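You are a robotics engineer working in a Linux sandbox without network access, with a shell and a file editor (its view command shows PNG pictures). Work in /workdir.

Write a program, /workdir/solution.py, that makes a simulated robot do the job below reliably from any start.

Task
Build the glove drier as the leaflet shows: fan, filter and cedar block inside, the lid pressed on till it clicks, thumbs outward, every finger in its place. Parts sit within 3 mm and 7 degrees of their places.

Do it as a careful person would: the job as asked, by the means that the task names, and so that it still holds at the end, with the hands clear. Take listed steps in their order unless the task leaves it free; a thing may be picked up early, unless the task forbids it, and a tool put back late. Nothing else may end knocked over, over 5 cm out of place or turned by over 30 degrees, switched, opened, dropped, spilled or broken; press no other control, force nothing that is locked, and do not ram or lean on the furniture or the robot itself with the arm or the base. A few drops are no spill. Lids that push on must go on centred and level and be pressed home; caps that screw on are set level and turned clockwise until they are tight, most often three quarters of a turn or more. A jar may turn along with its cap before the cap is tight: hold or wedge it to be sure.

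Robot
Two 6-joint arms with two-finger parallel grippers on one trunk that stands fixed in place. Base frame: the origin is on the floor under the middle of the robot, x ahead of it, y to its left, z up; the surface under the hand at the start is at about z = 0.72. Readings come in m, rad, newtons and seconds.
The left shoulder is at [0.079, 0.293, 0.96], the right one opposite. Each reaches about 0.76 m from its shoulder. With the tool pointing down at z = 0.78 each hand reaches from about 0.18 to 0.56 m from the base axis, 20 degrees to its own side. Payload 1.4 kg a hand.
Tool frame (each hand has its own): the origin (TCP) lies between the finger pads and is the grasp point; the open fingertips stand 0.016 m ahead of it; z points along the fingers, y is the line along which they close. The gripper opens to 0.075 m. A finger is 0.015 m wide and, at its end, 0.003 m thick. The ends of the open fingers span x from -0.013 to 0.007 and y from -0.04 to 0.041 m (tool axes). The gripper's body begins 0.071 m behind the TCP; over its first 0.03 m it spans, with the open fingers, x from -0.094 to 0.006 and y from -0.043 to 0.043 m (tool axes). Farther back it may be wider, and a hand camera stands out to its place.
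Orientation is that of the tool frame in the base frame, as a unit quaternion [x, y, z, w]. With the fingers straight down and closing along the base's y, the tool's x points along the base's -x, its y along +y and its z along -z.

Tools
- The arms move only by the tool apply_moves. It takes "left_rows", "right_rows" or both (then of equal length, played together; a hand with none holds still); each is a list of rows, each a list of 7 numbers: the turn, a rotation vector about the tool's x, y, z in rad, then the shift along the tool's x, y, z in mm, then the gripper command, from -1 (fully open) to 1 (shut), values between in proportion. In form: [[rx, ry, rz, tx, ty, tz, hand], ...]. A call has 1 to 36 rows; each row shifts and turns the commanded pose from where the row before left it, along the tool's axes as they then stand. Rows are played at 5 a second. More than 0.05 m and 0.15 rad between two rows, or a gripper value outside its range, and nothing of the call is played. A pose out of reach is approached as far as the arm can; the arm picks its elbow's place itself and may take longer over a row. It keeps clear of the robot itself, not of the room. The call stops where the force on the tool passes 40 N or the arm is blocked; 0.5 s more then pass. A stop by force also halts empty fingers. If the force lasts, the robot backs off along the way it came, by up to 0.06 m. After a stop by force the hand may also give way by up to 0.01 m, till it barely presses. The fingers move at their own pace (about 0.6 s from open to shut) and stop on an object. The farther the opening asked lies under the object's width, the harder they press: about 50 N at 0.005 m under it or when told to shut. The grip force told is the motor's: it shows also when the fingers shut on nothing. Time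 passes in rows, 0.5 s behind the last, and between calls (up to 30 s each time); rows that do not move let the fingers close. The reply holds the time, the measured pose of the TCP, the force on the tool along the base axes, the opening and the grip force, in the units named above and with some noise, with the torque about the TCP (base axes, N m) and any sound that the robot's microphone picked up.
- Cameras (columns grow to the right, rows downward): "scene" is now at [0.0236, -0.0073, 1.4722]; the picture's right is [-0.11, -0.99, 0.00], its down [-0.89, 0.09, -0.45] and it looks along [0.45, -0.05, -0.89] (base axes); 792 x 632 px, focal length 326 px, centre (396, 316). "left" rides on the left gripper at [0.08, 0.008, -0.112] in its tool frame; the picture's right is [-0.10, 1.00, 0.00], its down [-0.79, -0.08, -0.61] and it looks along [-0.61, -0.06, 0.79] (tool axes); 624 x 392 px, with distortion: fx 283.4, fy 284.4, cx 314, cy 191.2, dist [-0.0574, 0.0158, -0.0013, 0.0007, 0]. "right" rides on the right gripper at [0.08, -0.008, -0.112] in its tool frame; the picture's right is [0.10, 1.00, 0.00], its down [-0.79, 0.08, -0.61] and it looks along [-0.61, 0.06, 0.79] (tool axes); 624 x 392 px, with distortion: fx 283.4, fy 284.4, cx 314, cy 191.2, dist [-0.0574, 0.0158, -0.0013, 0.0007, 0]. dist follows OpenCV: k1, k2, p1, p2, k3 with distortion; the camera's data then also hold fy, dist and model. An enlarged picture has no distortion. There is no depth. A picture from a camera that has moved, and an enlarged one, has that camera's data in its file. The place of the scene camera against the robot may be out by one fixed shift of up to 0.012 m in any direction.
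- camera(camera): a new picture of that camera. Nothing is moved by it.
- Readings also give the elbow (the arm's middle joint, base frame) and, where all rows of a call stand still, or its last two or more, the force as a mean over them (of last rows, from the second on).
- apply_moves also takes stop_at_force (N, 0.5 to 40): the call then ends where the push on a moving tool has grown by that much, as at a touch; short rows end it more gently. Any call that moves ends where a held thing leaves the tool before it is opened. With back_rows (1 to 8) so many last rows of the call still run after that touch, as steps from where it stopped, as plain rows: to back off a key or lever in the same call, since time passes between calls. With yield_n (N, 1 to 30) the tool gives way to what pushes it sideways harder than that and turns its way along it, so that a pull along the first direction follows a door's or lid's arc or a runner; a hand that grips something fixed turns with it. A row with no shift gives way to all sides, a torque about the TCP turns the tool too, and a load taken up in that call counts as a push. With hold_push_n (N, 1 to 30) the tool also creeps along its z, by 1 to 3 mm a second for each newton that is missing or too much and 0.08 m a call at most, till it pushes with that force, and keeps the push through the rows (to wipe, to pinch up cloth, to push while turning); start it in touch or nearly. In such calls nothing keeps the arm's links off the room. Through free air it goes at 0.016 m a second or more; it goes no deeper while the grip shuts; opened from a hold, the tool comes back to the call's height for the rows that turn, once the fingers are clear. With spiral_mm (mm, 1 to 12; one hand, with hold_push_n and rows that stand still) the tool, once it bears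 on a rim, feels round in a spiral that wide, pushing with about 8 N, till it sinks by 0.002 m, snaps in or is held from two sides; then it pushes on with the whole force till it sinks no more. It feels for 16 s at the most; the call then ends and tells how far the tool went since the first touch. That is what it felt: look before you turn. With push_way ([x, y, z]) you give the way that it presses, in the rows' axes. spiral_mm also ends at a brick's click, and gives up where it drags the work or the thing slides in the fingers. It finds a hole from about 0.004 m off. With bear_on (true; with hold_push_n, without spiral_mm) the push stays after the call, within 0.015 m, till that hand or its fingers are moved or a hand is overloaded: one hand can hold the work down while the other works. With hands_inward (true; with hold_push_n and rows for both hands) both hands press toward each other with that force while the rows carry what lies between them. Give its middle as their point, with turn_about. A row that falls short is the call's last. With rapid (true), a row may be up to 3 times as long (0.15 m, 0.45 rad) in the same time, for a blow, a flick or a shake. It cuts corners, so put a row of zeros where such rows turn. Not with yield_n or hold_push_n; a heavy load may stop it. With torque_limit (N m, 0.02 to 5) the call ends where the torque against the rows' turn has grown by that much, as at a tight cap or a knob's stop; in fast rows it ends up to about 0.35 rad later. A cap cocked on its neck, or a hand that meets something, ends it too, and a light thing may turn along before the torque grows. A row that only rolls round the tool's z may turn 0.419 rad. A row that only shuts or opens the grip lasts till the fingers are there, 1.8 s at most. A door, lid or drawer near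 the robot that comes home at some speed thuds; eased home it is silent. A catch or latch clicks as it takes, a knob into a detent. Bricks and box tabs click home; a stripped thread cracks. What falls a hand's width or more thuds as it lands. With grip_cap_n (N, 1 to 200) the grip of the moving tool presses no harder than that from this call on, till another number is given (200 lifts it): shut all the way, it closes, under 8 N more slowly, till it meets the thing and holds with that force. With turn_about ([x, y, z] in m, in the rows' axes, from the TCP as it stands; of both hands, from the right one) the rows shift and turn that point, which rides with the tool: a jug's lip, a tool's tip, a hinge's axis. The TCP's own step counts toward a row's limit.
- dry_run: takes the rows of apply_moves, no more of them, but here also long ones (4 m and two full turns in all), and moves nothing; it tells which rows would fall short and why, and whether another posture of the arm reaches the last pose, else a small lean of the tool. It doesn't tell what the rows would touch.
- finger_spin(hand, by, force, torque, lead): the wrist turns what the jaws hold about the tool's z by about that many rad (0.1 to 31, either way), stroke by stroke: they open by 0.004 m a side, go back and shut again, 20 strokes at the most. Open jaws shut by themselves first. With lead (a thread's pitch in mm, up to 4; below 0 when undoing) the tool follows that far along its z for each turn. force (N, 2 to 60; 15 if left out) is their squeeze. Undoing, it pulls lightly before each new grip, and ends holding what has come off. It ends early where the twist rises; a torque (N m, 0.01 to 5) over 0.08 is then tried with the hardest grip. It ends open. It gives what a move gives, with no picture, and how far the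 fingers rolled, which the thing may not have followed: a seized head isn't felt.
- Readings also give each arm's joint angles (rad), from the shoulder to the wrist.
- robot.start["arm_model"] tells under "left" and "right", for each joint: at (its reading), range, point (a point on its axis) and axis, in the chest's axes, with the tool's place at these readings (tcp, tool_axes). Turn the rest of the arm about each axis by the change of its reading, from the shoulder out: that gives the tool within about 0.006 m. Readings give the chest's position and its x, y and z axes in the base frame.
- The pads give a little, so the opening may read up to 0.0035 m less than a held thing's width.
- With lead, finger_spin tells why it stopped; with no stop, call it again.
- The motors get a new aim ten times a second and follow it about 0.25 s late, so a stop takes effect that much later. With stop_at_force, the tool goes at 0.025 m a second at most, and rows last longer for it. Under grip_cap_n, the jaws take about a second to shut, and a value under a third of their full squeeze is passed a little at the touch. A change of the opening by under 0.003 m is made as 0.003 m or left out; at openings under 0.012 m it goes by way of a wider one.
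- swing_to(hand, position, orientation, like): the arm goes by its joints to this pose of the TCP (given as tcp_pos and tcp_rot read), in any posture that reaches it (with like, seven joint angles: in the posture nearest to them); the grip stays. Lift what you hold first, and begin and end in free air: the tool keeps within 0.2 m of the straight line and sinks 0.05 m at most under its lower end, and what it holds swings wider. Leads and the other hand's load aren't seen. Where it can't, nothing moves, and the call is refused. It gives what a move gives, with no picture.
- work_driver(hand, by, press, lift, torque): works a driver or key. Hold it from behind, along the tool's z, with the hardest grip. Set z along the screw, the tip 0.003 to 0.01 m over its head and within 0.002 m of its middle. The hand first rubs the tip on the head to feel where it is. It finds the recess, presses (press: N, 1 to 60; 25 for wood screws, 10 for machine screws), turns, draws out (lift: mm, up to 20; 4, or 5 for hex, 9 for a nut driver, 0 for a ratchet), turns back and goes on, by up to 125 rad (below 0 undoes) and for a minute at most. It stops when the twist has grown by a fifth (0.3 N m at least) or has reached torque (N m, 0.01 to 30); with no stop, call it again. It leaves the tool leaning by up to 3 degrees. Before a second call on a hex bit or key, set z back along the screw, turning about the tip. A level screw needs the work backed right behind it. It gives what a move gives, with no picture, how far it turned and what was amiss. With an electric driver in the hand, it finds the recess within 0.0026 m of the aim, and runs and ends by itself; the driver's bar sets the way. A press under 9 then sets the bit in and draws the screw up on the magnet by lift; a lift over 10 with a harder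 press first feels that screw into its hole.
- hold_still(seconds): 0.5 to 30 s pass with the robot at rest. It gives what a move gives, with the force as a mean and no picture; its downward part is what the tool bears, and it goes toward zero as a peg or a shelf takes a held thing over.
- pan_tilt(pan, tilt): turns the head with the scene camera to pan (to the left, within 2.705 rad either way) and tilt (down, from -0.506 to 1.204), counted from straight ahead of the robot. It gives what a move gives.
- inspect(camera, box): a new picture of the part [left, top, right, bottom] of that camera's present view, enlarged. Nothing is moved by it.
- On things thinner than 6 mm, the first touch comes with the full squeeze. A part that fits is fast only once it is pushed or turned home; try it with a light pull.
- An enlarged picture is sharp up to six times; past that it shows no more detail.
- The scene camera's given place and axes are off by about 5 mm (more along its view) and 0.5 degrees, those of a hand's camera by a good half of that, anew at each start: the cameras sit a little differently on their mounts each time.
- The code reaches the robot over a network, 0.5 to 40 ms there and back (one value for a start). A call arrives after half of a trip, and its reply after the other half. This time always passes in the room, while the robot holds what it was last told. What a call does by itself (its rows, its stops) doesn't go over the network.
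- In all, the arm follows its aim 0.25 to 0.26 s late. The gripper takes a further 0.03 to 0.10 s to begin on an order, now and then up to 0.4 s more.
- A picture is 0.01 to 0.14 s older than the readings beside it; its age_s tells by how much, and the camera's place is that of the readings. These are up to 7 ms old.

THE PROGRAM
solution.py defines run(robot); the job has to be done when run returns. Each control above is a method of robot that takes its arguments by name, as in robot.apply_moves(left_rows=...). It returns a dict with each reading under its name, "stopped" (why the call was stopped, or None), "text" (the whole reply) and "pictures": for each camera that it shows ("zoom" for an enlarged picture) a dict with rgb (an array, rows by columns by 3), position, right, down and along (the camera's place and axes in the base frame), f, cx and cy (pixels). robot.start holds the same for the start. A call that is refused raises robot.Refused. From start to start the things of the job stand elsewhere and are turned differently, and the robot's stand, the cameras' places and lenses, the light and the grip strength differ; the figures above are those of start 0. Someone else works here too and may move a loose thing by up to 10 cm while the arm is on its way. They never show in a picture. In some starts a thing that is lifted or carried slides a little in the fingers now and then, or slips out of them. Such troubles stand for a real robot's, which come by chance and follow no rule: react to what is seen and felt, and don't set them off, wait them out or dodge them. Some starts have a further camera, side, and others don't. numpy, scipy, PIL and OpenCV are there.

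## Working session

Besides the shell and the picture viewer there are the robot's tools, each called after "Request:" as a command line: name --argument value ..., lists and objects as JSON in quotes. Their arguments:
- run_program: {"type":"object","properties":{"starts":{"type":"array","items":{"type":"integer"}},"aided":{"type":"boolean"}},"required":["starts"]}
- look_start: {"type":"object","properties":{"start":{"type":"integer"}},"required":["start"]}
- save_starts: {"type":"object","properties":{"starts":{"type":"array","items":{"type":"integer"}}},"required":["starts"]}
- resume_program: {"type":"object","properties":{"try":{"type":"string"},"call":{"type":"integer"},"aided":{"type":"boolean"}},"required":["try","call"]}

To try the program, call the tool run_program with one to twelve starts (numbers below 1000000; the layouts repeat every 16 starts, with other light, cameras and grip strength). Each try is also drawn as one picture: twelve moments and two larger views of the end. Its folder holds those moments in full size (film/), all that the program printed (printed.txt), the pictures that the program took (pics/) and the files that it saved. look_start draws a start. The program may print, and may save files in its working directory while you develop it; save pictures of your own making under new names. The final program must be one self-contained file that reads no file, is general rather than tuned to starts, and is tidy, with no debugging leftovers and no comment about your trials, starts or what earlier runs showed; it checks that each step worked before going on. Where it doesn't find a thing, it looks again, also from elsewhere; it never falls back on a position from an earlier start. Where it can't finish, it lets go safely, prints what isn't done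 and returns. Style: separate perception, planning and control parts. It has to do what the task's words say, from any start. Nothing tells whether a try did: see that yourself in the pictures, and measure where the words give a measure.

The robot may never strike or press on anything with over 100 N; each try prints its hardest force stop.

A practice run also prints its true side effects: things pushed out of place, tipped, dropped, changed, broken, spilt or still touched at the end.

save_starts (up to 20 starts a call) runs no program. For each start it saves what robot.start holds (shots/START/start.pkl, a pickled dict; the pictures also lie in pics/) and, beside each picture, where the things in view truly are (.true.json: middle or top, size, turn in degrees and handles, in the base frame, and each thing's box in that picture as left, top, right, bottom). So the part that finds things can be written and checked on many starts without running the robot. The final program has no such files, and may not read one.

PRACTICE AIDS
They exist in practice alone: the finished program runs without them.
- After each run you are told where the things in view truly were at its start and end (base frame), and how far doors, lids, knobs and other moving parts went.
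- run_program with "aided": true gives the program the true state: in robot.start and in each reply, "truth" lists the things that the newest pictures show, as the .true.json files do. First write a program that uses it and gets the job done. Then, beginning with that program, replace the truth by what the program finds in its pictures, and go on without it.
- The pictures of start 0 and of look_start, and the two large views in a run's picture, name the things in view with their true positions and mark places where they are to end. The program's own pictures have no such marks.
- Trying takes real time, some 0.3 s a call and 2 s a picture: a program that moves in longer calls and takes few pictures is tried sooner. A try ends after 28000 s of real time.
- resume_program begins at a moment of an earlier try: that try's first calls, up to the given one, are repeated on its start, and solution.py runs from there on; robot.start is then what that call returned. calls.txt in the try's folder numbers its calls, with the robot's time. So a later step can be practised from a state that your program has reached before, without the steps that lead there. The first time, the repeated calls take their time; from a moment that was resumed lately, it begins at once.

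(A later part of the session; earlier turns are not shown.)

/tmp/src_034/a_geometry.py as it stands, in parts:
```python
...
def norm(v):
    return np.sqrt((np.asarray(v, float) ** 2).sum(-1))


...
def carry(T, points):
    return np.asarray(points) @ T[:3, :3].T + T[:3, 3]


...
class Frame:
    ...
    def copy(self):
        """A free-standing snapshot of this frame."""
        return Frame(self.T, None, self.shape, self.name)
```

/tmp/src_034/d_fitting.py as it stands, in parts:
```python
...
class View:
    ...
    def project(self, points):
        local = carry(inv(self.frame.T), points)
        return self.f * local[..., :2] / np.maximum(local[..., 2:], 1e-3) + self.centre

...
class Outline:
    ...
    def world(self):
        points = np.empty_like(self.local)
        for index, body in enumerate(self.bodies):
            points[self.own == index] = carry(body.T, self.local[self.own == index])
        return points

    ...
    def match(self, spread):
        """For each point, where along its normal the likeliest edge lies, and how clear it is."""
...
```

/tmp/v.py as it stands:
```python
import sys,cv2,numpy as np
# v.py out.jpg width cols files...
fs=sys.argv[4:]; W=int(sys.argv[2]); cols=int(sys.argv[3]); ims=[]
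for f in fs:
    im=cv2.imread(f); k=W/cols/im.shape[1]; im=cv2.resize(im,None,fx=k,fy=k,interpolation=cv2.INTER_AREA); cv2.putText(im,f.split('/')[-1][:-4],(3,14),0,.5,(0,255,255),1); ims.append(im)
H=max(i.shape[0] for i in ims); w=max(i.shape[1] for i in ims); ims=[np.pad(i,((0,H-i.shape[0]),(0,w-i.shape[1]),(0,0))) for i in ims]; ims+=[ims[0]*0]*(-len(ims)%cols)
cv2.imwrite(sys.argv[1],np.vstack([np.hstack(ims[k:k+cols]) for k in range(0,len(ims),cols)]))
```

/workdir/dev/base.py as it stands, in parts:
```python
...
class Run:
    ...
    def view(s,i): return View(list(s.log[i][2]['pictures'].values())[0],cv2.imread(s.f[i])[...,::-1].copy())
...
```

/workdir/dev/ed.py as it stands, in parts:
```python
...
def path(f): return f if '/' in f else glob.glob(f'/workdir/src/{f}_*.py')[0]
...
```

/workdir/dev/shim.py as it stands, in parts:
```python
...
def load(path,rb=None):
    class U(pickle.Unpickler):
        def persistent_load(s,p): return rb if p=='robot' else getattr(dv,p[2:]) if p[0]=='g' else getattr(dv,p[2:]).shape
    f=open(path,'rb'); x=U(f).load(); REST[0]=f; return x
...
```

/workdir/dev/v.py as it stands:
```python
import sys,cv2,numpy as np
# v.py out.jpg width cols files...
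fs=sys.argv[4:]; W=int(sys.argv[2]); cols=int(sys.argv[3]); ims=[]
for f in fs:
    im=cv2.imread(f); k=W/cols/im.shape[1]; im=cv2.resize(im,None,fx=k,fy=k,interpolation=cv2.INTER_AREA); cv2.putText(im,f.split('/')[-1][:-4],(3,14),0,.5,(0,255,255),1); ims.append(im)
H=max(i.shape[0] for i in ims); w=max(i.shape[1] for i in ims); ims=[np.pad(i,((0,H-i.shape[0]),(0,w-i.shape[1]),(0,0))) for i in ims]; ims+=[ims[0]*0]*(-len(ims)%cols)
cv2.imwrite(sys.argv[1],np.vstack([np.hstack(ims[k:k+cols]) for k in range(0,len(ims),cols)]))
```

```bash
cd /workdir; cat src/f_planning.py
```

```text
# ======================================================================================
# Planning: grasps, regrasps and paths
# ======================================================================================

def hand_points():
    """Points over the fingers and the gripper's body, which finger each rides on, and the berth each needs."""
    points, rides = [np.r_[GRIPPER.skin(15 * MM), CAMERA_MOUNT.skin(12 * MM)]], [0]
    for side, finger in zip((1, -1), FINGERS):
        fine, coarse = finger.skin(3 * MM), finger.skin(8 * MM)
        points.append(np.r_[fine[fine[:, 2] > -15 * MM], coarse[coarse[:, 2] <= -15 * MM]])
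        rides.append(side)
    rides, points = np.repeat(rides, [len(p) for p in points]), np.vstack(points)
    return points, rides, .055 * (12 * MM - points[:, 2])


HAND_POINTS, HAND_RIDES, HAND_BERTH = hand_points()
EXTREMES = np.unique((HAND_POINTS @ np.r_[box(1, .3, (.2, 3)), box(1, 1, (-1, .3)), box(.2, 1, (.1, 1))].T).argmax(0))
HAND_EXTREMES, EXTREME_RIDES = np.c_[HAND_POINTS[EXTREMES], np.ones(len(EXTREMES))], HAND_RIDES[EXTREMES]
LIMB_BALLS = [(1, np.linspace((0, 0, .16), (0, 0, UPPER_ARM), 3), .06),
              (2, np.linspace((0, 0, .03), (FOREARM[0], 0, FOREARM[1]), 7), .055),
              (3, np.linspace((0, 0, 0), (0, 0, -WRIST), 3), .05),
              (3, np.linspace((.03, 0, -.02), (.06, 0, -WRIST), 3), .048)]


def hand_at(opening):
    return HAND_POINTS + np.outer(HAND_RIDES, Y) * opening / 2


class Obstacles:
    """Bodies to keep clear of, as a flat list of solids."""

    def __init__(self, bodies):
        self.planes, corners = [], []
        for body in bodies:
            T = body.T
            for solid in body.shape.bulk:
                self.planes.append(solid.planes @ inv(T))
                corners.append(carry(T, solid.corners))
        self.low, self.high = np.array([c.min(0) for c in corners]), np.array([c.max(0) for c in corners])

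    def gaps(self, points, berth, enough):
        """The room that points of shape (poses, n, 3) have beyond their berth, for each pose, up to `enough`."""
        berth = np.broadcast_to(berth, points.shape[:2]).ravel()
        flat, gaps = points.reshape(-1, 3), np.full(len(berth), enough)
        low, high = flat - (berth + enough)[:, None], flat + (berth + enough)[:, None]
        for k in np.flatnonzero(((self.low < high.max(0)) & (self.high > low.min(0))).all(1)):
            near = np.flatnonzero(low[:, 2] < self.high[k, 2])
            near = near[((low[near] < self.high[k]) & (high[near] > self.low[k])).all(1)]
            depth = (flat[near] @ self.planes[k][:, :3].T + self.planes[k][:, 3]).max(1)
            gaps[near] = np.minimum(gaps[near], depth - berth[near])
        return gaps.reshape(points.shape[:2]).min(1)

    def arm_gaps(self, arm, q, opening, enough, load=None):
        """The room left round an arm, and the points of its `load` in the tool's axes, at postures (n, 6)."""
        def placed(T, points):
            return points @ T[:, :3, :3].transpose(0, 2, 1) + T[:, None, :3, 3]

        frames = arm.model.frames(q)
        sets = [(frames[link], balls, radius) for link, balls, radius in LIMB_BALLS]
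        sets.append((frames[6], hand_at(opening), HAND_BERTH))
        if load is not None:
            sets.append((frames[6], load, 0.))
        return np.min([self.gaps(placed(T, points), berth, enough) for T, points, berth in sets], 0)


def backed_off(tool, way, distance):
    """Tool poses moved back along the fingers (way 0) or straight up (way 1)."""
    T = tool.copy()
    T[..., :3, 3] += (Z if way else -tool[..., :3, 2]) * distance
    return T


def likeness(tools, other):
    """1 for poses that are the same as another, falling to 0 at about 40 mm or 30 degrees from it."""
    return np.maximum(1 - norm(tools[..., :3, 3] - other[:3, 3]) / .04 - norm(norm(tools[..., :3, :3] - other[:3, :3])) / .8, 0)


def near_trunk(arm, q):
    """Whether, at any of these postures, the robot may refuse to bring its hand so close to itself."""
    return q[:, 2].max() > 2.3 or Obstacles([Frame(shape=TRUNK)]).arm_gaps(arm, q, OPEN, .1).min() < 40 * MM


def posture_costs(arm, q, care):
    """For postures (2, n, 6) at work and lifted: a joint near its end, a stretched or folded elbow and a reach across cost more."""
    room, stretch = joint_room(q).min(0), np.maximum(1.5 - q[..., 2].min(0), 0)
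    cost = 2 * (np.maximum(.3 - room, 0) / .25) ** 2 + care * (stretch / .4) ** 2 + 2 * np.maximum(q[0, ..., 2] - 2.3, 0)
    return np.where(room > .05, cost + (np.maximum(-q[0, ..., 0] * arm.side - .9, 0) / .2) ** 2, np.inf)


class Visit:
    """How an arm holds a part at one place, and how it comes and goes there with open fingers.

    The tool comes in turned from the grasp by `skew`, and the part is left to settle between the shutting
    fingers. The `blockers` are loose parts that have to be taken out of its way first.
    """

    STAND_OFF = 45 * MM

    def __init__(self, arm, symmetry, grasp, opening, way, skew=np.eye(4), blockers=()):
        self.arm, self.symmetry, self.grasp, self.opening, self.way = arm, symmetry, grasp, opening, way
        self.skew, self.blockers, self.allowed = skew, blockers, False


class Station:
    """A pose at which a part is taken up or set down, with a cost for each arm, symmetry and grasp.

    The costs start from the postures and from what has failed before; `examine` adds what the obstacles have to say.
    """

    SKEWS = [(0, 0), (10, 0), (-10, 0), (0, 14), (0, -14), (12, 15), (12, -15), (-12, 15), (-12, -15)]

    def __init__(self, planner, T, rise, push=0., toll=0., askew=False, easy_lean=50 * DEG):
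        self.kind, self.grasps, self.arms, self.obstacles = planner.kind, planner.grasps, planner.arms, planner.obstacles
        self.T, self.rise, self.visits, self.movable, self.symmetries = T, rise, {}, planner.movable, planner.symmetries
        self.itself = Obstacles([Frame(T, None, self.kind.shape)])
        angles = np.array(self.SKEWS if askew else self.SKEWS[:1]) * DEG
        self.skews = np.array([shift(0, 0, 8 * MM) @ pose(rot([x, 0, z])) @ shift(0, 0, -8 * MM) for x, z in angles])
        tools = (T @ self.symmetries)[:, None, None] @ planner.holds @ self.skews[:, None]
        self.tools = tools.reshape(-1, len(self.grasps), 4, 4)
        lean = np.arccos(np.clip(-self.tools[..., 2, 2], -1, 1))
        lever = norm((self.tools[..., :3, 3] - self.tools[..., :3, :3] @ (.044, 0, .22) - T[:3, 3])[..., :2])
        cost = (lean / easy_lean) ** 2 + (lever / .1) ** 2 * push / 28 + toll + [grasp.cost / 2 for grasp in self.grasps]
        cost += np.tile(norm(angles) / (4 * DEG), len(self.symmetries))[:, None] * (1 + planner.widths / .1)
        clear = self._roughly_clear(planner)
        self.costs = np.full((len(self.arms), *cost.shape), np.inf)
        for costs, arm in zip(self.costs, self.arms):
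            costs[clear] = cost[clear] + self._reach_costs(arm, self.tools[clear], 1 if push else .5)
        self.best = self.costs.min(1)

    def _roughly_clear(self, planner):
        """At which of the tool's poses the outermost points of the hand meet nothing."""
        hand = self.tools @ HAND_EXTREMES.T + self.tools[..., 1:2] * np.outer(planner.widths / 2, EXTREME_RIDES)[:, None]
        hand = hand[..., :3, :].swapaxes(-1, -2)
        clear = hand[..., 2].min(-1) > planner.world.mat.T[2, 3] - MAT_THICKNESS
        if clear.any():
            clear[clear] = self.obstacles.gaps(hand[clear], HAND_BERTH[EXTREMES], MM) > 0
        return clear

    def _reach_costs(self, arm, tools, care):
        q = np.array([arm.model.readings(backed_off(tools, 1, height)) for height in (0, self.rise)])
        return posture_costs(arm, q, care) + 1.5 * sum(likeness(tools, failed) for failed in arm.failures)

    def examine(self, a, g):
        """The visit for this arm and grasp; None if looking at it has changed its cost."""
        s = self.costs[a, :, g].argmin()
        if (a, s, g) not in self.visits:
            self.costs[a, s, g] += self._find_visit(a, s, g)
        elif self._allowed(self.visits[a, s, g], self.tools[s, g]):
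            return self.visits[a, s, g]
        else:
            self.costs[a, s, g] = np.inf
            self.costs[a] += .5 * likeness(self.tools, self.tools[s, g])
        self.best[a] = self.costs[a].min(0)
        return None

    def best_visit(self, most=np.inf):
        """The cheapest visit that stands examination, if that costs less than `most`."""
        while self.best.min() < most:
            visit = self.examine(*np.unravel_index(self.best.argmin(), self.best.shape))
            if visit:
                return visit
        return None

    def _find_visit(self, a, s, g):
        """Choose the way in and the opening of the fingers; gives the cost of the room and the view that they leave."""
        arm, grasp, tool = self.arms[a], self.grasps[g], self.tools[s, g]
        ample, least = 6 * MM, np.inf
        lifted = arm.model.readings(np.array([backed_off(tool, 1, self.rise * k) for k in (0, .5, 1)]))
        spare = self.obstacles.arm_gaps(arm, lifted, grasp.width, ample).min()
        for way, play in itertools.product((0, 1), (9 * MM, 5 * MM, 2.5 * MM)) if spare > 0 else ():
            handicap, opening = .15 * way + (9 * MM - play) * 60, min(grasp.width + 2 * play, OPEN)
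            if handicap >= least:
                continue
            q = arm.model.readings(np.array([backed_off(tool, way, Visit.STAND_OFF * k) for k in (0, .2, .45, .7, 1)]))
            if joint_room(q).min() > .03 and self.itself.arm_gaps(arm, q, opening, ample).min() > -1 * MM:
                gap = min(spare, self.obstacles.arm_gaps(arm, q, opening, ample).min())
                blockers = [part for part, bulk in self.movable.items()
                            if gap > 0 and bulk.arm_gaps(arm, np.r_[q, lifted], opening, ample).min() < MM]
                cost = handicap + 2 * (1 - gap / ample) ** 2 + 2 * REGRASP_TOLL * len(blockers)
                cost += self._blindness(arm, backed_off(tool, way, 28 * MM)) if gap > 0 else np.inf
                if cost < least:
                    least, (symmetry, skew) = cost, divmod(s, len(self.skews))
                    self.visits[a, s, g] = Visit(arm, self.symmetries[symmetry], grasp, opening, way, self.skews[skew], blockers)
        return least

    def _blindness(self, arm, tool):
        """A cost for other things hiding the part from the hand's camera, and for that looking too flat or too steeply."""
        eye, shape = tool @ arm.eye.local, self.kind.shape
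        targets = carry(self.T, shape.centre + box(1, 1, 1) * (shape.high - shape.low) * .35)
        rays = np.linspace(eye[:3, 3], targets, 30, axis=1)[:, 2:-2]
        hidden = (self.obstacles.gaps(rays, 0., MM) < 0).mean()
        slant, askance = angle_between(eye[:3, 2], -Z) / DEG, np.arccos(abs(eye[:3, 2] @ self.T[:3, 2])) / DEG
        return 5 * hidden ** 3 + (max(slant - 50, 0) / 25) ** 2 + (max(32 - askance, 0) / 30) ** 2 * self.kind.round

    def _allowed(self, visit, tool):
        """Ask the robot, once, whether it will come this close to its own body."""
        if not visit.allowed:
            arm, poses = visit.arm, [tool, backed_off(tool, visit.way, visit.STAND_OFF), backed_off(tool, 1, self.rise)]
            visit.allowed = all(arm.allows(nudged(arm, q, (-9 * MM, 0, -3 * MM))[None])
                                for q in arm.model.readings(np.array(poses)) if near_trunk(arm, q[None]))
        return visit.allowed


REGRASP_TOLL = 3.


def cheapest_chain(best, stopovers):
    """The cost and the links (station, hold, station) of the best way from station 0 to station 1.

    `best` has the cost of each hold, that is of each arm with each grasp, at each station.
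    """
    holding, sources, history, totals = best[0], np.zeros(best.shape[1], int), [], []
    for count in range(max(stopovers) + 1):
        arrival = holding + best
        history.append((sources, arrival.argmin(1)))
        totals.append(arrival[1].min() if count in stopovers else np.inf)
        departure = arrival.min(1)[:, None] + REGRASP_TOLL + best
        departure[:2] = np.inf
        holding, sources = departure.min(0), departure.argmin(0)
    links, station = [], 1
    for sources, holds in history[np.argmin(totals)::-1]:
        links.insert(0, (sources[holds[station]], holds[station], station))
        station = links[0][0]
    return min(totals), links


def cheapest_route(stations, stopovers, most=np.inf):
    """The cost and the first leg (visit, next station, visit there) of the best way from station 0 to station 1."""
    best, shape = np.array([station.best.ravel() for station in stations]), stations[0].best.shape
    while True:
        cost, links = cheapest_chain(best, stopovers)
        if cost >= most:
            return np.inf, None
        visits = []
        for source, hold, target in links:
            for n in (source, target):
                visits.append(stations[n].examine(*np.unravel_index(hold, shape)))
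                best[n] = stations[n].best.ravel()
        if all(visits):
            return cost, (visits[0], stations[links[0][2]], visits[1])


def free_spots(world, part, count=5, shun=()):
    """Places on the mat, well apart and away from the parts to `shun`, with the most room round them."""
    spots = carry(world.mat.T, grid((.16, .02), (.38, .02), 0, 0, 0, 0)[:, :3] + (-.06, 0, 0))
    spots = spots[np.abs(carry(inv(world.mat.T), spots)[:, 0] + .06) < .17 - part.shape.reach]
    spots = spots[spots[:, 0] > .28]
    things = [body for body in world.in_the_way(but=part) if body not in (world.mat, world.table)]
    room = Obstacles(things).gaps(spots[:, None] + np.outer([8, 50, 150], Z) * MM, 0., .12)
    fittings = np.vstack([s.corners for s in world.mat.shape.solids[2:]])
    room = np.minimum(room, norm(spots[:, None] - carry(world.mat.T, fittings)).min(1) + 15 * MM)
    room -= np.abs(spots[:, 0] - .33) * .1
    for other in shun:
        room[norm(spots - other.middle) < .19 + part.shape.reach] = 0
    chosen = []
    while len(chosen) < count and room.max() > min(part.shape.reach, 24 * MM):
        chosen.append(spots[room.argmax()])
        room[norm(spots - chosen[-1]) < .09] = 0
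    return chosen


class Planner:
    """Ways to move one part with some arms and grasps, counting on the `movable` parts being taken out of the way.

    A leg is (the visit that takes it up, the pose on the mat where it is set down or None for its seat, the visit there).
    `ghosts` are further bodies to keep clear of.
    """

    def __init__(self, world, part, arms, grasps, movable=(), ghosts=()):
        self.world, self.part, self.kind, self.arms, self.grasps = world, part, part.kind, arms, grasps
        self.holds, self.widths = np.array([grasp.T for grasp in grasps]), np.array([grasp.width for grasp in grasps])
        self.movable, self.symmetries = {other: Obstacles([other]) for other in movable}, part.kind.symmetries
        self.obstacles = Obstacles([body for body in world.in_the_way(but=part) if body not in movable] + list(ghosts))

    def start(self):
        return Station(self, self.part.T, 25 * MM, askew=self.grasps is self.kind.all_grasps)

    def _stopovers(self, shun=()):
        """Poses on the mat at which the part may be set down to be taken up another way."""
        kind, stations = self.kind, []
        for spot, up in itertools.product(free_spots(self.world, self.part, shun=shun), kind.ups):
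            upright = up[2] == 1
            for yaw in np.arange(0, 2 * np.pi / (len(kind.symmetries) if upright else 1), 30 * DEG):
                T = kind.resting(up, yaw, spot)
                skin = carry(moved(T, 3 * MM * Z), kind.shape.skin(5 * MM))
                if self.obstacles.gaps(skin[None], np.minimum(8 * MM, skin[:, 2] - spot[2] - MM), MM)[0] > 0:
                    stations.append(Station(self, T, 20 * MM, toll=0 if upright else 1))
        return stations

    def _goal(self, seat):
        easy_lean = (14 if self.kind is FILTER else 50) * DEG
        return Station(self, seat.T, self.kind.sinks + 15 * MM, self.kind.push, easy_lean=easy_lean)

    def transfer(self, seat, shun=()):
        """The cost of getting the part into a seat, and the first leg of that.

        With parts to `shun`, the first leg only takes it to a place on the mat away from these.
        """
        ends = [self.start(), self._goal(seat)]
        cost, leg = (np.inf, None) if shun else cheapest_route(ends, [0], REGRASP_TOLL + 3)
        if not leg and all(station.best_visit() for station in ends):
            cost, leg = cheapest_route(ends + self._stopovers(shun), range(bool(shun), 4))
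        return cost, leg and (leg[0], None if leg[1] is ends[1] else leg[1].T, leg[2])

    def release(self, seat=None):
        """The rest of a leg for a part that is held: into the seat if that can be, else onto the mat."""
        visit = seat and self._goal(seat).best_visit(6)
        if visit:
            return None, visit
        stations = [station for station in self._stopovers() if station.best_visit(20)]
        if not stations:
            raise Trouble(f"there is nowhere to put the {self.part.name} as it is held")
        station = min(stations, key=lambda station: station.best.min())
        return station.T, station.best_visit()


def pinches(part):
    """Rough grasps from all round, wherever a part as it lies has two sides that face away from each other.

    The sides may stand at an angle to the pads; the part then turns as the fingers shut.
    """
    cell, pad, nearby, grasps = 1.5 * MM, np.ones((8, 10)), np.ones((5, 5)), []
    skin, half = carry(part.T, part.shape.skin(cell)) - part.middle, int(part.shape.reach / cell) + 8
    for bearing, slant, lean in itertools.product(np.arange(0, 360, 15), (0, 12, -12), leans(60, 10)):
        R = rot(Z * bearing * DEG) @ rot(X * slant * DEG) @ rot(Y * lean * DEG) @ DOWNWARD
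        points, sides = skin @ R, np.full((2, 2 * half, 2 * half), -1, np.float32)
        for side, sign in zip(sides, (1, -1)):
            np.maximum.at(side, tuple((points[:, ::2] / cell + half).astype(int).T), sign * points[:, 1])
        left, right = (cv2.dilate(side, pad) for side in sides)
        width, middle = left + right, (left - right) / 2
        slope = (cv2.dilate(middle, nearby) - cv2.erode(middle, nearby)) / (4 * cell)
        firm = (cv2.dilate(width, nearby) < width + 2 * MM) & (cv2.erode(width, nearby) > np.maximum(.6 * width, 3 * MM))
        cells = np.argwhere(firm & (slope < 1.9) & (width < OPEN - 7 * MM))
        width, slope = width[tuple(cells.T)], slope[tuple(cells.T)]
        tcps = np.insert((cells - half) * cell, 1, middle[tuple(cells.T)], 1) - 8 * MM * Z
        above = tcps @ R[2] + (FINGERTIP * MM @ R[2]).min() - abs(R[2, 1]) * width / 2 > skin[:, 2].min() + 1.2 * MM
        strips = np.where(above, np.round(tcps[:, 0] / part.shape.reach * 2.5), np.nan)
        for strip in np.unique(strips[above]):
            within = np.flatnonzero(strips == strip)
            for k in {within[pick(tcps[within] @ R[2])] for pick in (np.argmin, np.argmax)}:
                cost = 4 * slope[k] + abs(strip) + abs(slant) / 6 + (tcps[k] - tcps[within].mean(0)) @ R[2] / .02
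                grasps.append(Grasp(inv(part.T) @ pose(R, part.middle + R @ tcps[k]), float(width[k]), cost, rough=True))
    return grasps


def plan_pinch(world, part, arms):
    """A visit that gets some hold on a part which none of its own grasps can take up, if there is one."""
    planner = Planner(world, part, arms, pinches(part))
    planner.symmetries = planner.symmetries[:1]
    return planner.start().best_visit()


def plan_view(world, arms, spot, beside, sought=None):
    """An arm and a posture from which its camera sees a spot well, from another side than the points `beside` do.

    The part `sought` is what is thought to be there.
    """
    ways = np.array([rot(Z * bearing) @ rot(Y * slant) @ Z for bearing in np.arange(0, 360, 20) * DEG
                     for slant in np.array([8, 22, 36, 50, 62]) * DEG])
    obstacles, others, choices = Obstacles(world.in_the_way()), Obstacles(world.in_the_way(but=sought)), []
    targets = sought.skin() if sought else spot + grid((.02, .01), (.02, .01), 0, 0, 0, 0)[:, :3]
    targets = targets[::len(targets) // 25 + 1]
    lines = targets[:, None] + ways[:, None, None] * np.arange(4, 200, 4)[:, None] * MM
    hidden = (others.gaps(lines.reshape(-1, *lines.shape[2:]), -MM, MM) < 0).reshape(len(ways), -1).mean(1)
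    parallax = np.arccos(np.clip((ways @ unit(beside - spot).T).max(1), -1, 1))
    costs = np.maximum(40 * DEG - parallax, 0) * 3 + 3 * np.abs(.87 - ways[:, 2]) + 4 * hidden
    eyes = np.array([pose(aligning(Z, -way) @ rot(Z * roll) @ rot(-X * 14 * DEG), spot + way * distance) for way in ways
                     for distance in (.24, .3) for roll in np.arange(0, 360, 30) * DEG])
    costs = np.repeat(np.where(hidden < .8, costs, np.inf), len(eyes) // len(ways))
    for arm in arms:
        postures = arm.model.readings(eyes @ inv(arm.eye.local))
        room = joint_room(postures)
        choices += [(costs[k] + max(.3 - room[k], 0) * 2, arm, postures[k]) for k in np.flatnonzero((room > .06) & (costs < 9))]
    for _, arm, q in sorted(choices, key=lambda choice: choice[0]):
        if arm.model.pose(q)[2, 3] > world.mat.T[2, 3] + .11 and obstacles.arm_gaps(arm, q[None], OPEN, .03)[0] > .02:
            if not near_trunk(arm, q[None]) or arm.allows(q[None]):
                return arm, q
    raise Trouble("no hand can look there")


def nudged(arm, q, by):
    """A posture near q that moves the tool by about that much, keeping its attitude as far as it can."""
    goal, weight = moved(tool_pose(q, arm.side), by), np.r_[1, 1, 1, .08, .08, .08]
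    for _ in range(8):
        T = tool_pose(q, arm.side)
        miss = np.r_[goal[:3, 3] - T[:3, 3], rotvec(goal[:3, :3] @ T[:3, :3].T)] * weight
        J = jacobian(q, arm.side) * weight[:, None]
        q = q + np.linalg.solve(J.T @ J + .002 * np.eye(6), J.T @ miss)
        q = np.clip(q, JOINT_RANGE[:, 0] + [.1, .1, .6, .1, .3, .1], JOINT_RANGE[:, 1] - [.1, .1, .2, .1, .3, .1])
    return q


def timed(arm, corners, speed=1.):
    """One posture for each row along a chain of postures, with a soft start and stop."""
    dense = np.vstack([np.linspace(a, b, 12, endpoint=False) for a, b in zip(corners, corners[1:])] + [corners[-1]])
    tools = tool_pose(dense, arm.side)
    swing = norm(np.diff(tools[:, :3, :3], axis=0).reshape(-1, 9)) / np.sqrt(2)
    effort = np.max([np.abs(np.diff(dense, axis=0)).max(1) / .11, norm(np.diff(tools[:, :3, 3], axis=0)) / .035,
                     swing / .11], 0)
    clock = np.r_[0, np.cumsum(effort / speed + 1e-9)]
    ticks = np.linspace(0, clock[-1], int(clock[-1]) + 2)
    rows = np.array([np.interp(ticks, clock, joint) for joint in dense.T]).T
    rows = np.vstack([rows[:1], rows, rows[-1:], rows[-1:]])
    return (rows[:-2] + rows[1:-1] + rows[2:]) / 3


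def plan_path(arm, goal, obstacles, opening, load=None):
    """Postures, one for each row, that take the arm to the goal posture well clear of everything."""
    start, ample = arm.q, 22 * MM
    ends = arm.model.pose(np.array([start, goal]))[:, :3, 3]
    end_gaps = obstacles.arm_gaps(arm, np.array([start, goal]), opening, ample, load)

    def chains():
        yield [start, goal]
        for rise, inward in itertools.product((.0, .03, .06, .1, .15, .2), (0, .07)):
            top = max(ends[:, 2].min() + rise, min(ends[:, 2].max(), ends[:, 2].min() + .08) + rise / 2)
            yield [start] + [nudged(arm, q, (-inward * (p[0] > .3), 0, max(top - p[2], rise / 3)))
                             for q, p in zip((start, goal), ends)] + [goal]
        for rise in (.04, .12):
            up, over = (nudged(arm, q, (0, 0, rise)) for q in (start, goal))
            for bent in (up, over, arm.rest):
                yield [start, up, np.r_[start[0], bent[1:]], np.r_[goal[0], bent[1:]], over, goal]
        random = np.random.default_rng(0)
        for _ in range(60):
            yield [start] + [nudged(arm, q, random.normal((0, 0, .08), .06))
                             for q in (start, (start + goal) / 2, goal)] + [goal]

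    least, best = np.inf, None
    for tries, chain in enumerate(chains()):
        path = timed(arm, chain)
        dense = np.linspace(np.vstack([start, path[:-1]]), path, 2, endpoint=False, axis=1).reshape(-1, 6)
        away = norm(arm.model.pose(dense)[:, None, :3, 3] - ends)
        wanted = np.minimum((end_gaps - 2 * MM + .25 * away).min(1), ample)
        gaps = obstacles.arm_gaps(arm, dense, opening, ample, load)
        lack = (wanted - gaps).max() if (gaps > np.minimum(wanted, 2 * MM)).all() else np.inf
        if lack < least and (not near_trunk(arm, path) or arm.allows(path[::-len(path) // 30][::-1])):
            least, best = lack, path
        if least < (1 if tries < 13 else 8) * MM:
            break
    if best is None:
        raise Trouble(f"no clear way for the {arm.name} arm")
    return best
```

```bash
cd /workdir; python - <<'E'
import re,glob,numpy as np
for f in sorted(glob.glob('runs/03[34]_*/log.txt')):
    L=open(f).read().split('\n')
    for i,l in enumerate(L):
        m=re.match(r'\s+DROP (.*) rel \[(\S+) (\S+) (\S+)\]',l)
        if m:
            p=np.array([float(x) for x in m.groups()[1:]]); key=m[1].split()[0]; c=[]
            for l2 in L[i+1:i+16]:
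                m2=re.match(r'\s+TRUE (.*?) \[.*rel \[(\S+) (\S+) (\S+)\]',l2)
                if m2 and key in m2[1]: c.append(np.array([float(x) for x in m2.groups()[1:]]))
            d=min([np.linalg.norm((q-p)[:2]) for q in c],default=-1)
            print(f[5:8]+'.'+f[14:16],m[1][:6],p.round().astype(int),int(d),end=' | ')
E
```

```text
033.75 cedar  [-4 88 43] -1 | 033.75 filter [ -16 -135  102] 33 | 033.75 fan [42 51 92] 22 | 033.75 palm [ -2  99 170] 194 | 033.75 palm [-37 -88 170] 33 | 033.75 thumb [  3 197 167] 32 | 033.75 medium [ -2 110 215] 1 | 033.75 long f [ -1  87 221] 3 | 033.75 thumb [ 36 -96 235] 60 | 033.75 little [-45  57 271] 79 | 033.75 medium [ 45 -50 233] 35 | 033.75 long f [  5 -86 223] -1 | 033.76 filter [  0 -84  81] 29 | 033.76 wrist  [  2 147 130] 85 | 033.76 wrist  [-42 -29 130] 7 | 033.76 palm [ -8 164 180] 25 | 033.76 palm [-38 -85 164] 101 | 033.76 thumb [ -6 143 184] 63 | 033.76 little [ -1  37 210] 196 | 033.76 medium [-37 111 218] 2 | 033.76 medium [ 67 -29 168] 130 | 033.77 fan [  0   3 155] 47 | 033.77 lid [-98  18 237] -1 | 033.77 wrist  [ 56 125 133] 189 | 033.77 wrist  [ -1 -70 110] -1 | 033.77 palm [ -1  86 163] 200 | 033.77 palm [-51 -80 177] 106 | 033.77 little [ 16  21 216] 95 | 033.77 long f [-10  84 230] -1 | 033.77 long f [-63 -93 219] 62 | 033.79 cedar  [ -4  63 136] 28 | 033.79 filter [-16 -78  80] 16 | 033.79 fan [ 10  81 138] 2 | 033.79 lid [-7 -3 78] -1 | 034.80 wrist  [-147   14  148] 56 | 034.80 wrist  [-160 -258   99] 55 | 034.80 medium [-67 300 137] 2 | 034.80 long f [ -5 190 256] 1 | 034.80 long f [ -28 -188  197] 51 | 034.81 palm [ -25 -135  171] 70 | 034.81 palm [ -39 -216   81] 8 | 034.81 medium [  4 -61 237] 672 | 034.81 medium [ -50 -198  162] -1 | 034.82 palm [-85 346 165] 0 | 034.82 long f [ 28 193 128]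 0 | 034.82 medium [108 112 142] 29 | 034.82 medium [-128  373   68] 2 | 034.83 filter [-234 -256  212] 190 | 034.83 fan [103 429 129] 15 | 034.83 palm [-53 499 121] 27 | 034.83 palm [-194  130  108] 20 | 034.83 palm [-137   83  169] 39 | 034.83 little [-35 201 178] 33 | 034.84 filter [ -39 -284  100] 34 | 034.84 filter [-103 -276   77] 20 | 034.84 filter [ -56 -379   99] -1 | 034.84 medium [-53 148 227] 62 | 034.84 little [ -59 -322  181] 53 | 034.85 palm [ -2 -86 161] 155 | 034.85 palm [-153 -190   76] 36 | 034.85 thumb [ 130 -264  140] -1 | 034.86 filter [ -46 -198   98] 1 | 034.86 fan [-7 93 94] 14 | 034.86 fan [ 0 25 91] 2 | 034.86 wrist  [-149 -156  128] 58 | 034.86 palm [-75 -85 170] 151 | 034.86 palm [-136    7  179] 0 | 034.86 palm [-160  -40   74] 22 | 034.86 little [ 14  45 270] 88 | 034.86 little [-188 -152   55] 4 | 034.86 long f [  8  86 243] 124 | 034.87 medium [ 48 -65 270] -1 | 034.87 little [-57 -40 208] 123 | 
```

```bash
cd /workdir; grep -n -A8 "DROP thumb" runs/034_start85/log.txt | cut -c1-150 | head -14; ls runs/034_start85/ov/*s.pkl | tail -12 | tr '\n' ' '; grep -n -A7 "DROP medium" runs/034_start81/log.txt | cut -c1-150 | head -12; ls runs/034_start81/ov/*s.pkl | tr '\n' ' '
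```

```text
254:  DROP thumb rel [129.8 -263.9 140.2]
255-!! t=1584 right thumb: injected drop
256-  over
257-   [182] tool 1.3/0.1 ag 0.76
258-  closer [489.8 -159.3 739.0] ->
259-   [183] tool 4.5/0.4 ag 0.74
260-  closer [519.9 -69.4 739.0] ->
261-   [184] tool 1.3/0.3 ag 0.77
262-  closer [221.1 561.2 730.0] ->
runs/034_start85/ov/117s.pkl runs/034_start85/ov/126s.pkl runs/034_start85/ov/130s.pkl runs/034_start85/ov/181s.pkl runs/034_start85/ov/191s.pkl runs/034_start85/ov/201s.pkl runs/034_start85/ov/211s.pkl runs/034_start85/ov/221s.pkl 251:  DROP medium finger rel [4.3 -60.6 237.3]
252-!! t=1393 right ring finger: injected drop
253-  TRUE medium finger tube [592.6 490.2 728.0] rel [173.0 590.0 -0.0] tilt 90
254-  over medium finger 0.79 [592.7 488.8 728.0] tilt 90
255-   [160] tool 1.0/0.3 ag 0.54
256-  closer [592.7 488.8 728.0] medium finger -> medium finger 0.70 [591.7 489.8 728.0] tilt 90 e-t[-2.3 -0.2 0.0] y92.0 t90
257-== right ring finger t=1411 medium finger@[489.5 -380.9 761.0] right z[-0.1 0.0 -1.0] y[0.0 1.0 0.0]  cpu 0
258-   [161] tool 0.9/0.1 ag 0.75 0.69/320 d 0.8/0.2  
--
261:  DROP medium finger rel [-50.4 -197.7 162.0]
262-!! t=1444 right ring finger: injected drop
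263-  over medium finger 0.85 [373.4 -297.5 761.0] tilt 0
runs/034_start81/ov/091s.pkl runs/034_start81/ov/095s.pkl runs/034_start81/ov/099s.pkl runs/034_start81/ov/159s.pkl runs/034_start81/ov/163s.pkl 
```

```bash
cd /workdir; cat > /tmp/t1.py <<'E'
import sys; sys.path.insert(0,'/workdir/dev')
from shim import *
for k,(f,p) in enumerate((('034_start85/ov/181s.pkl',(.675,-.197,.728)),('034_start81/ov/163s.pkl',(.593,.49,.728)))):
    s,missing,seats,opts,truth=load('/workdir/runs/'+f)
    u=s.view.project(np.array(p)).astype(int); im=s.view.image.copy()
    for b in s.world.clutter:
        for so in b.shape.solids:
            for q in s.view.project(carry(b.T,so.corners[so.corners[:,2]<0])): cv2.circle(im,tuple(q.astype(int)),2,(255,0,0),-1)
    c=im[max(u[1]-110,0):u[1]+110,max(u[0]-200,0):u[0]+200]; cv2.imwrite(f'/tmp/i{k}.jpg',cv2.resize(c,None,fx=1.5,fy=1.5)[...,::-1])
E
python /tmp/t1.py && python dev/v.py /tmp/o.jpg 1200 2 /tmp/i[01].jpg
```

```text
(no output)
```

View /tmp/o.jpg

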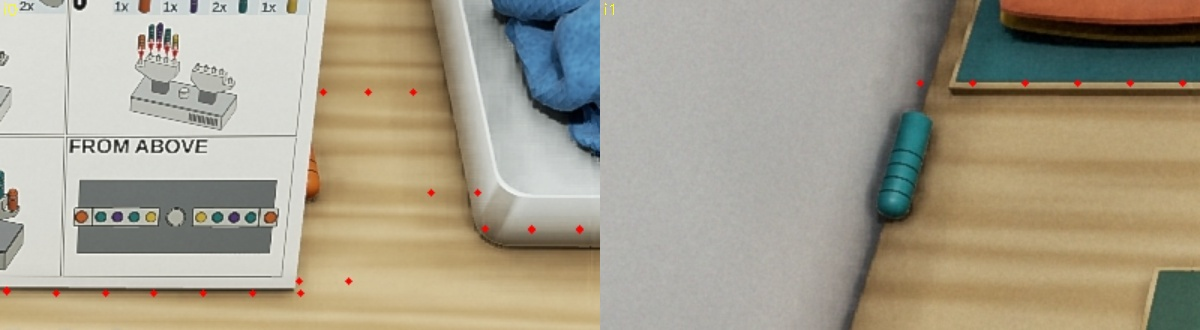

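```bash
cd /workdir; sed -n 140,296p src/b_models.py; cat dev/inject.py
```

```text
def leans(most, step=7.5):
    return np.arange(-most, most + 1, step)


class Kind:
    """A sort of part.

    `order` turns about its z leave it as it was. It can rest with any of `ups` pointing upward.
    Its `makeshifts` are further grasps for when it is lying down or hard to get at.
    Over the last `sinks` mm it is guided into its seat, where it is pushed with the first of the `forces` that will do.
    """

    def __init__(self, name, shape, hue, order, ups, grasps=(), makeshifts=(), sinks=0, forces=(5, 10), squeeze=200):
        self.name, self.shape, self.hue, self.ups = name, shape, hue, ups
        self.grasps, self.all_grasps = grasps, [*grasps, *makeshifts]
        self.sinks, self.forces, self.push, self.squeeze = sinks * MM, forces, forces[0], squeeze
        self.round, self.large = order > 4, shape.reach > .1
        self.symmetries = np.array([turn(Z, 2 * np.pi * k / order) for k in range(order)])
        self.dark_spots = [Shape([Solid(solid.corners / MM, BLACK, traced=False)])
                           for solid in shape.solids if hue == "white" and solid.colour.max() < 90]

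    def off_rest(self, up):
        """The angle between a direction in the part's axes and the nearest that is upward when it rests."""
        if self.round:
            up = np.array([norm(up[:2]), 0, up[2]])
        return min(angle_between(up, sign * rest) for rest in self.ups for sign in (1, -1))

    def resting(self, up, yaw, place):
        """The pose with `up` upward, in which the part's middle is over `place` and it rests at that height."""
        R = rot(Z * yaw) @ aligning(up, Z)
        low = (self.shape.corners @ R.T)[:, 2].min()
        return pose(R, np.r_[place[:2] - (R @ self.shape.centre)[:2], place[2] - low])


def tube_kind(name, radius, height, hue, colour):
    grasps = [grasp for depth, cost in ((radius + 10, 0), (radius + 5, .4))
              for grasp in grasps_across(Y, 2 * radius, [(0, 0, height - depth)], np.arange(0, 91, 7.5), cost)]
    lying = grasps_across(Y, 2 * radius, [(0, 0, height - radius - 9)], leans(60), .5, -X, radius - 2)
    lying += grasps_across(Y, 2 * radius, [(0, 0, height / 2), (0, 0, 12)], leans(60, 15), 1.5, -X, radius - 2)
    return Kind(name, tube_shape(radius, height, colour), hue, 24, [Z, X], grasps, lying, 17, (0, 2, 6))


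BASE = Kind("base", base_shape(), "white", 1, [Z])
CEDAR = Kind("cedar block", Shape([Solid(box(15, 25, (0, 24)), (180, 88, 55), 1.2)]), "rust", 2, [Z, X, Y],
             grasps_across(X, 30, [(0, 0, 20)], leans(67.5)) + grasps_across(Y, 50, [(0, 0, 25.5)], leans(67.5), .3),
             grasps_across(X, 30, [(0, 0, 24)], leans(60), 2, bite=10) + grasps_across(Y, 50, [(0, 0, 24)], leans(60), 2, bite=9)
             + grasps_on_corners(X, 30, 12 * Z, [(0, 25, 12), (0, 25, -12)], 3, 15)
             + grasps_on_corners(Y, 50, 12 * Z, [(15, 0, 12), (15, 0, -12)], 3, 15)
             + grasps_on_corners(Z, 24, 12 * Z, [(15, 25, 0), (15, -25, 0)], 3, 15),
             8)
FILTER = Kind("filter", filter_shape(), "blue", 2, [Z, Y, X],
              grasps_across(Y, 8, [(0, 0, 26)], leans(60)),
              grasps_across(Y, 8, [(22, 0, 30), (40, 0, 30)], leans(60), 4, bite=14)
              + grasps_across(Y, 8, [(50, 0, 15)], leans(45, 15), 4, -X, 20)
              + grasps_across(Z, 30, [(x, 0, 15) for x in (-30, 0, 30)], leans(52.5), 2, -Y, 2.8),
              38)
FAN = Kind("fan", fan_shape(), "black", 24, [Z, X],
           grasps_across(Y, 56, [(0, 0, 20)], np.arange(0, 68, 7.5)),
           grasps_across(Y, 56, [(0, 0, 24)], np.arange(0, 61, 5), 1.5, bite=10)
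           + grasps_across(Y, 56, [(0, 0, 4)], np.arange(0, 68, 7.5), .5, Z)
           + grasps_across(Y, 56, [(0, 0, 0)], np.arange(0, 61, 5), 1.5, Z, 10)
           + grasps_across(Y, 56, [(0, 0, 12)], leans(30, 15), 2, -X, 7)
           + grasps_across(Z, 24, [(28, 0, 12)], leans(45, 15), 2, -X, 14),
           22, squeeze=25)
LID = Kind("lid", lid_shape(), "white", 2, [Z],
           [grasp for k in range(12) for grasp in grasps_across(rot(Z * k * 15 * DEG) @ Y, 28, [(0, 0, 22.5)], leans(30))],
           (), 6, (30,))
WRIST_TUBE = Kind("wrist tube", wrist_shape(), "black", 2, [Z, X, Y],
                  grasps_across(X, 30, [(0, 0, 32)], leans(67.5)) + grasps_across(Y, 44, [(0, 0, 32)], leans(67.5), .1),
                  grasps_across(X, 18, [(0, 0, 58)], leans(60), 2, bite=13)
                  + grasps_across(Y, 30, [(0, 0, 58)], leans(60), 2, bite=13)
                  + grasps_across(Y, 44, [(0, 0, 26)], leans(60, 15), 1, -X, 7)
                  + grasps_across(X, 30, [(0, 0, 26)], leans(60, 15), 1, -Y, 5),
                  18, (8, 16, 27))
PALM = Kind("palm", palm_shape(), "white", 1, [Z, X, -X],
            grasps_across(X, 28, [(0, 0, 53)], leans(67.5)),
            grasps_across(X, 28, [(0, -30, 61), (0, 30, 61)], leans(60), 3, bite=20)
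            + grasps_across(Y, 32.8, [(0, 0, 78)], leans(45), 2, bite=13)
            + [grasp for up in (X, -X)
               for grasp in grasps_across(Y, 32.8, [(0, 0, 71)], leans(60), 2, -up, 8)
               + grasps_across(Y, 32.8, [(0, 0, 75)], leans(45, 5), 4, -up, 4.5)
               + grasps_across(Z, 61, [30.5 * Z + 14 * up], leans(45), 3, -up, 10.5)],
            18, (8, 16, 27))
THUMB = tube_kind("thumb", 9, 48, "rust", (235, 120, 40))
LITTLE = tube_kind("little finger", 7.5, 50, "yellow", (232, 200, 50))
MEDIUM = tube_kind("medium finger", 8, 64, "teal", (35, 160, 160))
LONG = tube_kind("long finger", 8, 75, "purple", (125, 70, 175))


class Part(Frame):
    """A thing of some kind. One found in pictures has a `merit` from 0 to 1, the height of the `floor` that it
    was taken to stand level on, if any, and as `rivals` other poses that the pictures suggest."""

    def __init__(self, kind, T):
        super().__init__(T, None, kind.shape, kind.name)
        self.kind, self.doubtful = kind, False
        self.merit, self.floor, self.rivals = 0., None, []

    def skin(self):
        return carry(self.T, self.shape.skin(max(3 * MM, self.shape.reach / 15)))

    def turned_over(self, axis):
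        """The pose after half a turn about one of its own axes through its middle."""
        return self.T @ shift(*self.shape.centre) @ turn(axis, np.pi) @ shift(*-self.shape.centre)

    def keep_spin(self, before):
        """Take back a round part's turn about its own axis since it stood at `before`: no picture tells it."""
        if self.kind.round:
            self.local = pose(aligning(before[:3, 2], self.local[:3, 2]) @ before[:3, :3], self.local[:3, 3])


class Seat:
    """A place in the drier for one part of a kind, given in the axes of the part that holds it."""

    def __init__(self, name, kind, holder=None, at=(0, 0, 0), yaw=0):
        self.name, self.kind, self.holder = name, kind, holder
        self.local = pose(rot(Z * yaw), np.array(at) * MM)
        self.part, self.presses, self.clicked = None, 0, False

    @property
    def T(self):
        return (self.holder.part or self.holder).T @ self.local

    @property
    def base(self):
        return self.holder.base if self.holder else self.part

    def symmetry_of(self, part):
        """The turn of the seat that brings it nearest to how a part stands."""
        return max(self.kind.symmetries, key=lambda S: np.trace(inv(self.T @ S) @ part.T))

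    def misfit(self, part):
        """How far a part is beside the seat, how far above it, and by what angle it is off."""
        D = inv(self.T @ self.symmetry_of(part)) @ part.T
        return norm(D[:2, 3]), D[2, 3], angle_between(D[:3, 2], Z) if self.kind.round else norm(rotvec(D[:3, :3]))

    def guides(self, part):
        """Whether a part is far enough in to need no more than a push."""
        aside, gap, angle = self.misfit(part)
        return part.kind is self.kind and aside < 2.5 * MM and angle < 5 * DEG and -3 * MM < gap < self.kind.sinks * .6


def leaflet_steps():
    """The base's seat, and the other seats in the leaflet's order; a hand's fingers go in shortest first."""
    base = Seat("base", BASE)
    lid = Seat("lid", LID, base, (0, 0, 47))
    steps = [Seat("cedar block", CEDAR, base, (0, 88, 8)), Seat("filter", FILTER, base, (0, -80, 8)),
             Seat("fan", FAN, base, (0, 0, 12.2)), lid]
    wrists = {"left": Seat("left wrist tube", WRIST_TUBE, lid, (0, 72, 4)),
              "right": Seat("right wrist tube", WRIST_TUBE, lid, (0, -72, 4), np.pi)}
    palms = {side: Seat(f"{side} palm", PALM, wrist, (0, 0, 40.2)) for side, wrist in wrists.items()}
    fingers = [("thumb", THUMB, 64.2, 38.5), ("little finger", LITTLE, -36, 61.6), ("ring finger", MEDIUM, -12, 61.6),
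               ("index finger", MEDIUM, 36, 61.6), ("middle finger", LONG, 12, 61.6)]
    steps += [*wrists.values(), *palms.values()]
    steps += [Seat(f"{side} {name}", kind, palm, (0, y, z)) for side, palm in palms.items() for name, kind, y, z in fingers]
    return base, steps
# dev only: let parts go on the way to their seats, and skip seats that fail
from shim import *
def arm(p,first,robot):
    rng=np.random.default_rng(int(abs(robot.start['left_tcp_pos'][0]*1e4+robot.start['right_tcp_pos'][1]*1e6))); done={}; on=[0]
    Builder.MOST_SETBACKS=5
    @wrap(Placing,'approach')
    def _(old,s):
        on[0]=rng.random()<p*(2 if s.kind in (FAN,PALM,FILTER) else 1) and list(done.values()).count(s.part.kind)<3; old(s)
    @wrap(Arm,'follow')
    def _(old,s,path,free=True):
        if not (on[0] and s.held): return old(s,path,free)
        on[0]=0; k=int(rng.uniform(.1,1)*len(path)); done[len(done)]=s.held.kind
        old(s,path[:max(k+1,3)],free); log('  DROP',s.held.name,'rel',r1(s.held.middle-CUR[0].place.world.all_of(BASE)[0].T[:3,3]))
        s.set_grip(min(s.width+.01,OPEN)); s.set_grip(0); raise Trouble('injected drop')
    @wrap(Workplace,'_likeliest_spot')
    def _(old,s): return old(s) if len(s.looks)<10 else None
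    @wrap(Builder,'carry_on')
    def _(old,s):
        while True:
            try: return old(s)
            except Trouble as t:
                if not s.left_to_do(): raise
                seat=s.left_to_do()[0]; log('!! SKIP',seat.name,t); s.free_hands()
                under=lambda x:x is seat or x.holder is not None and under(x.holder)
                s.steps=[x for x in s.steps if not under(x)]
                for k in s.place.missing(): s.place.kinds.remove(k)
```

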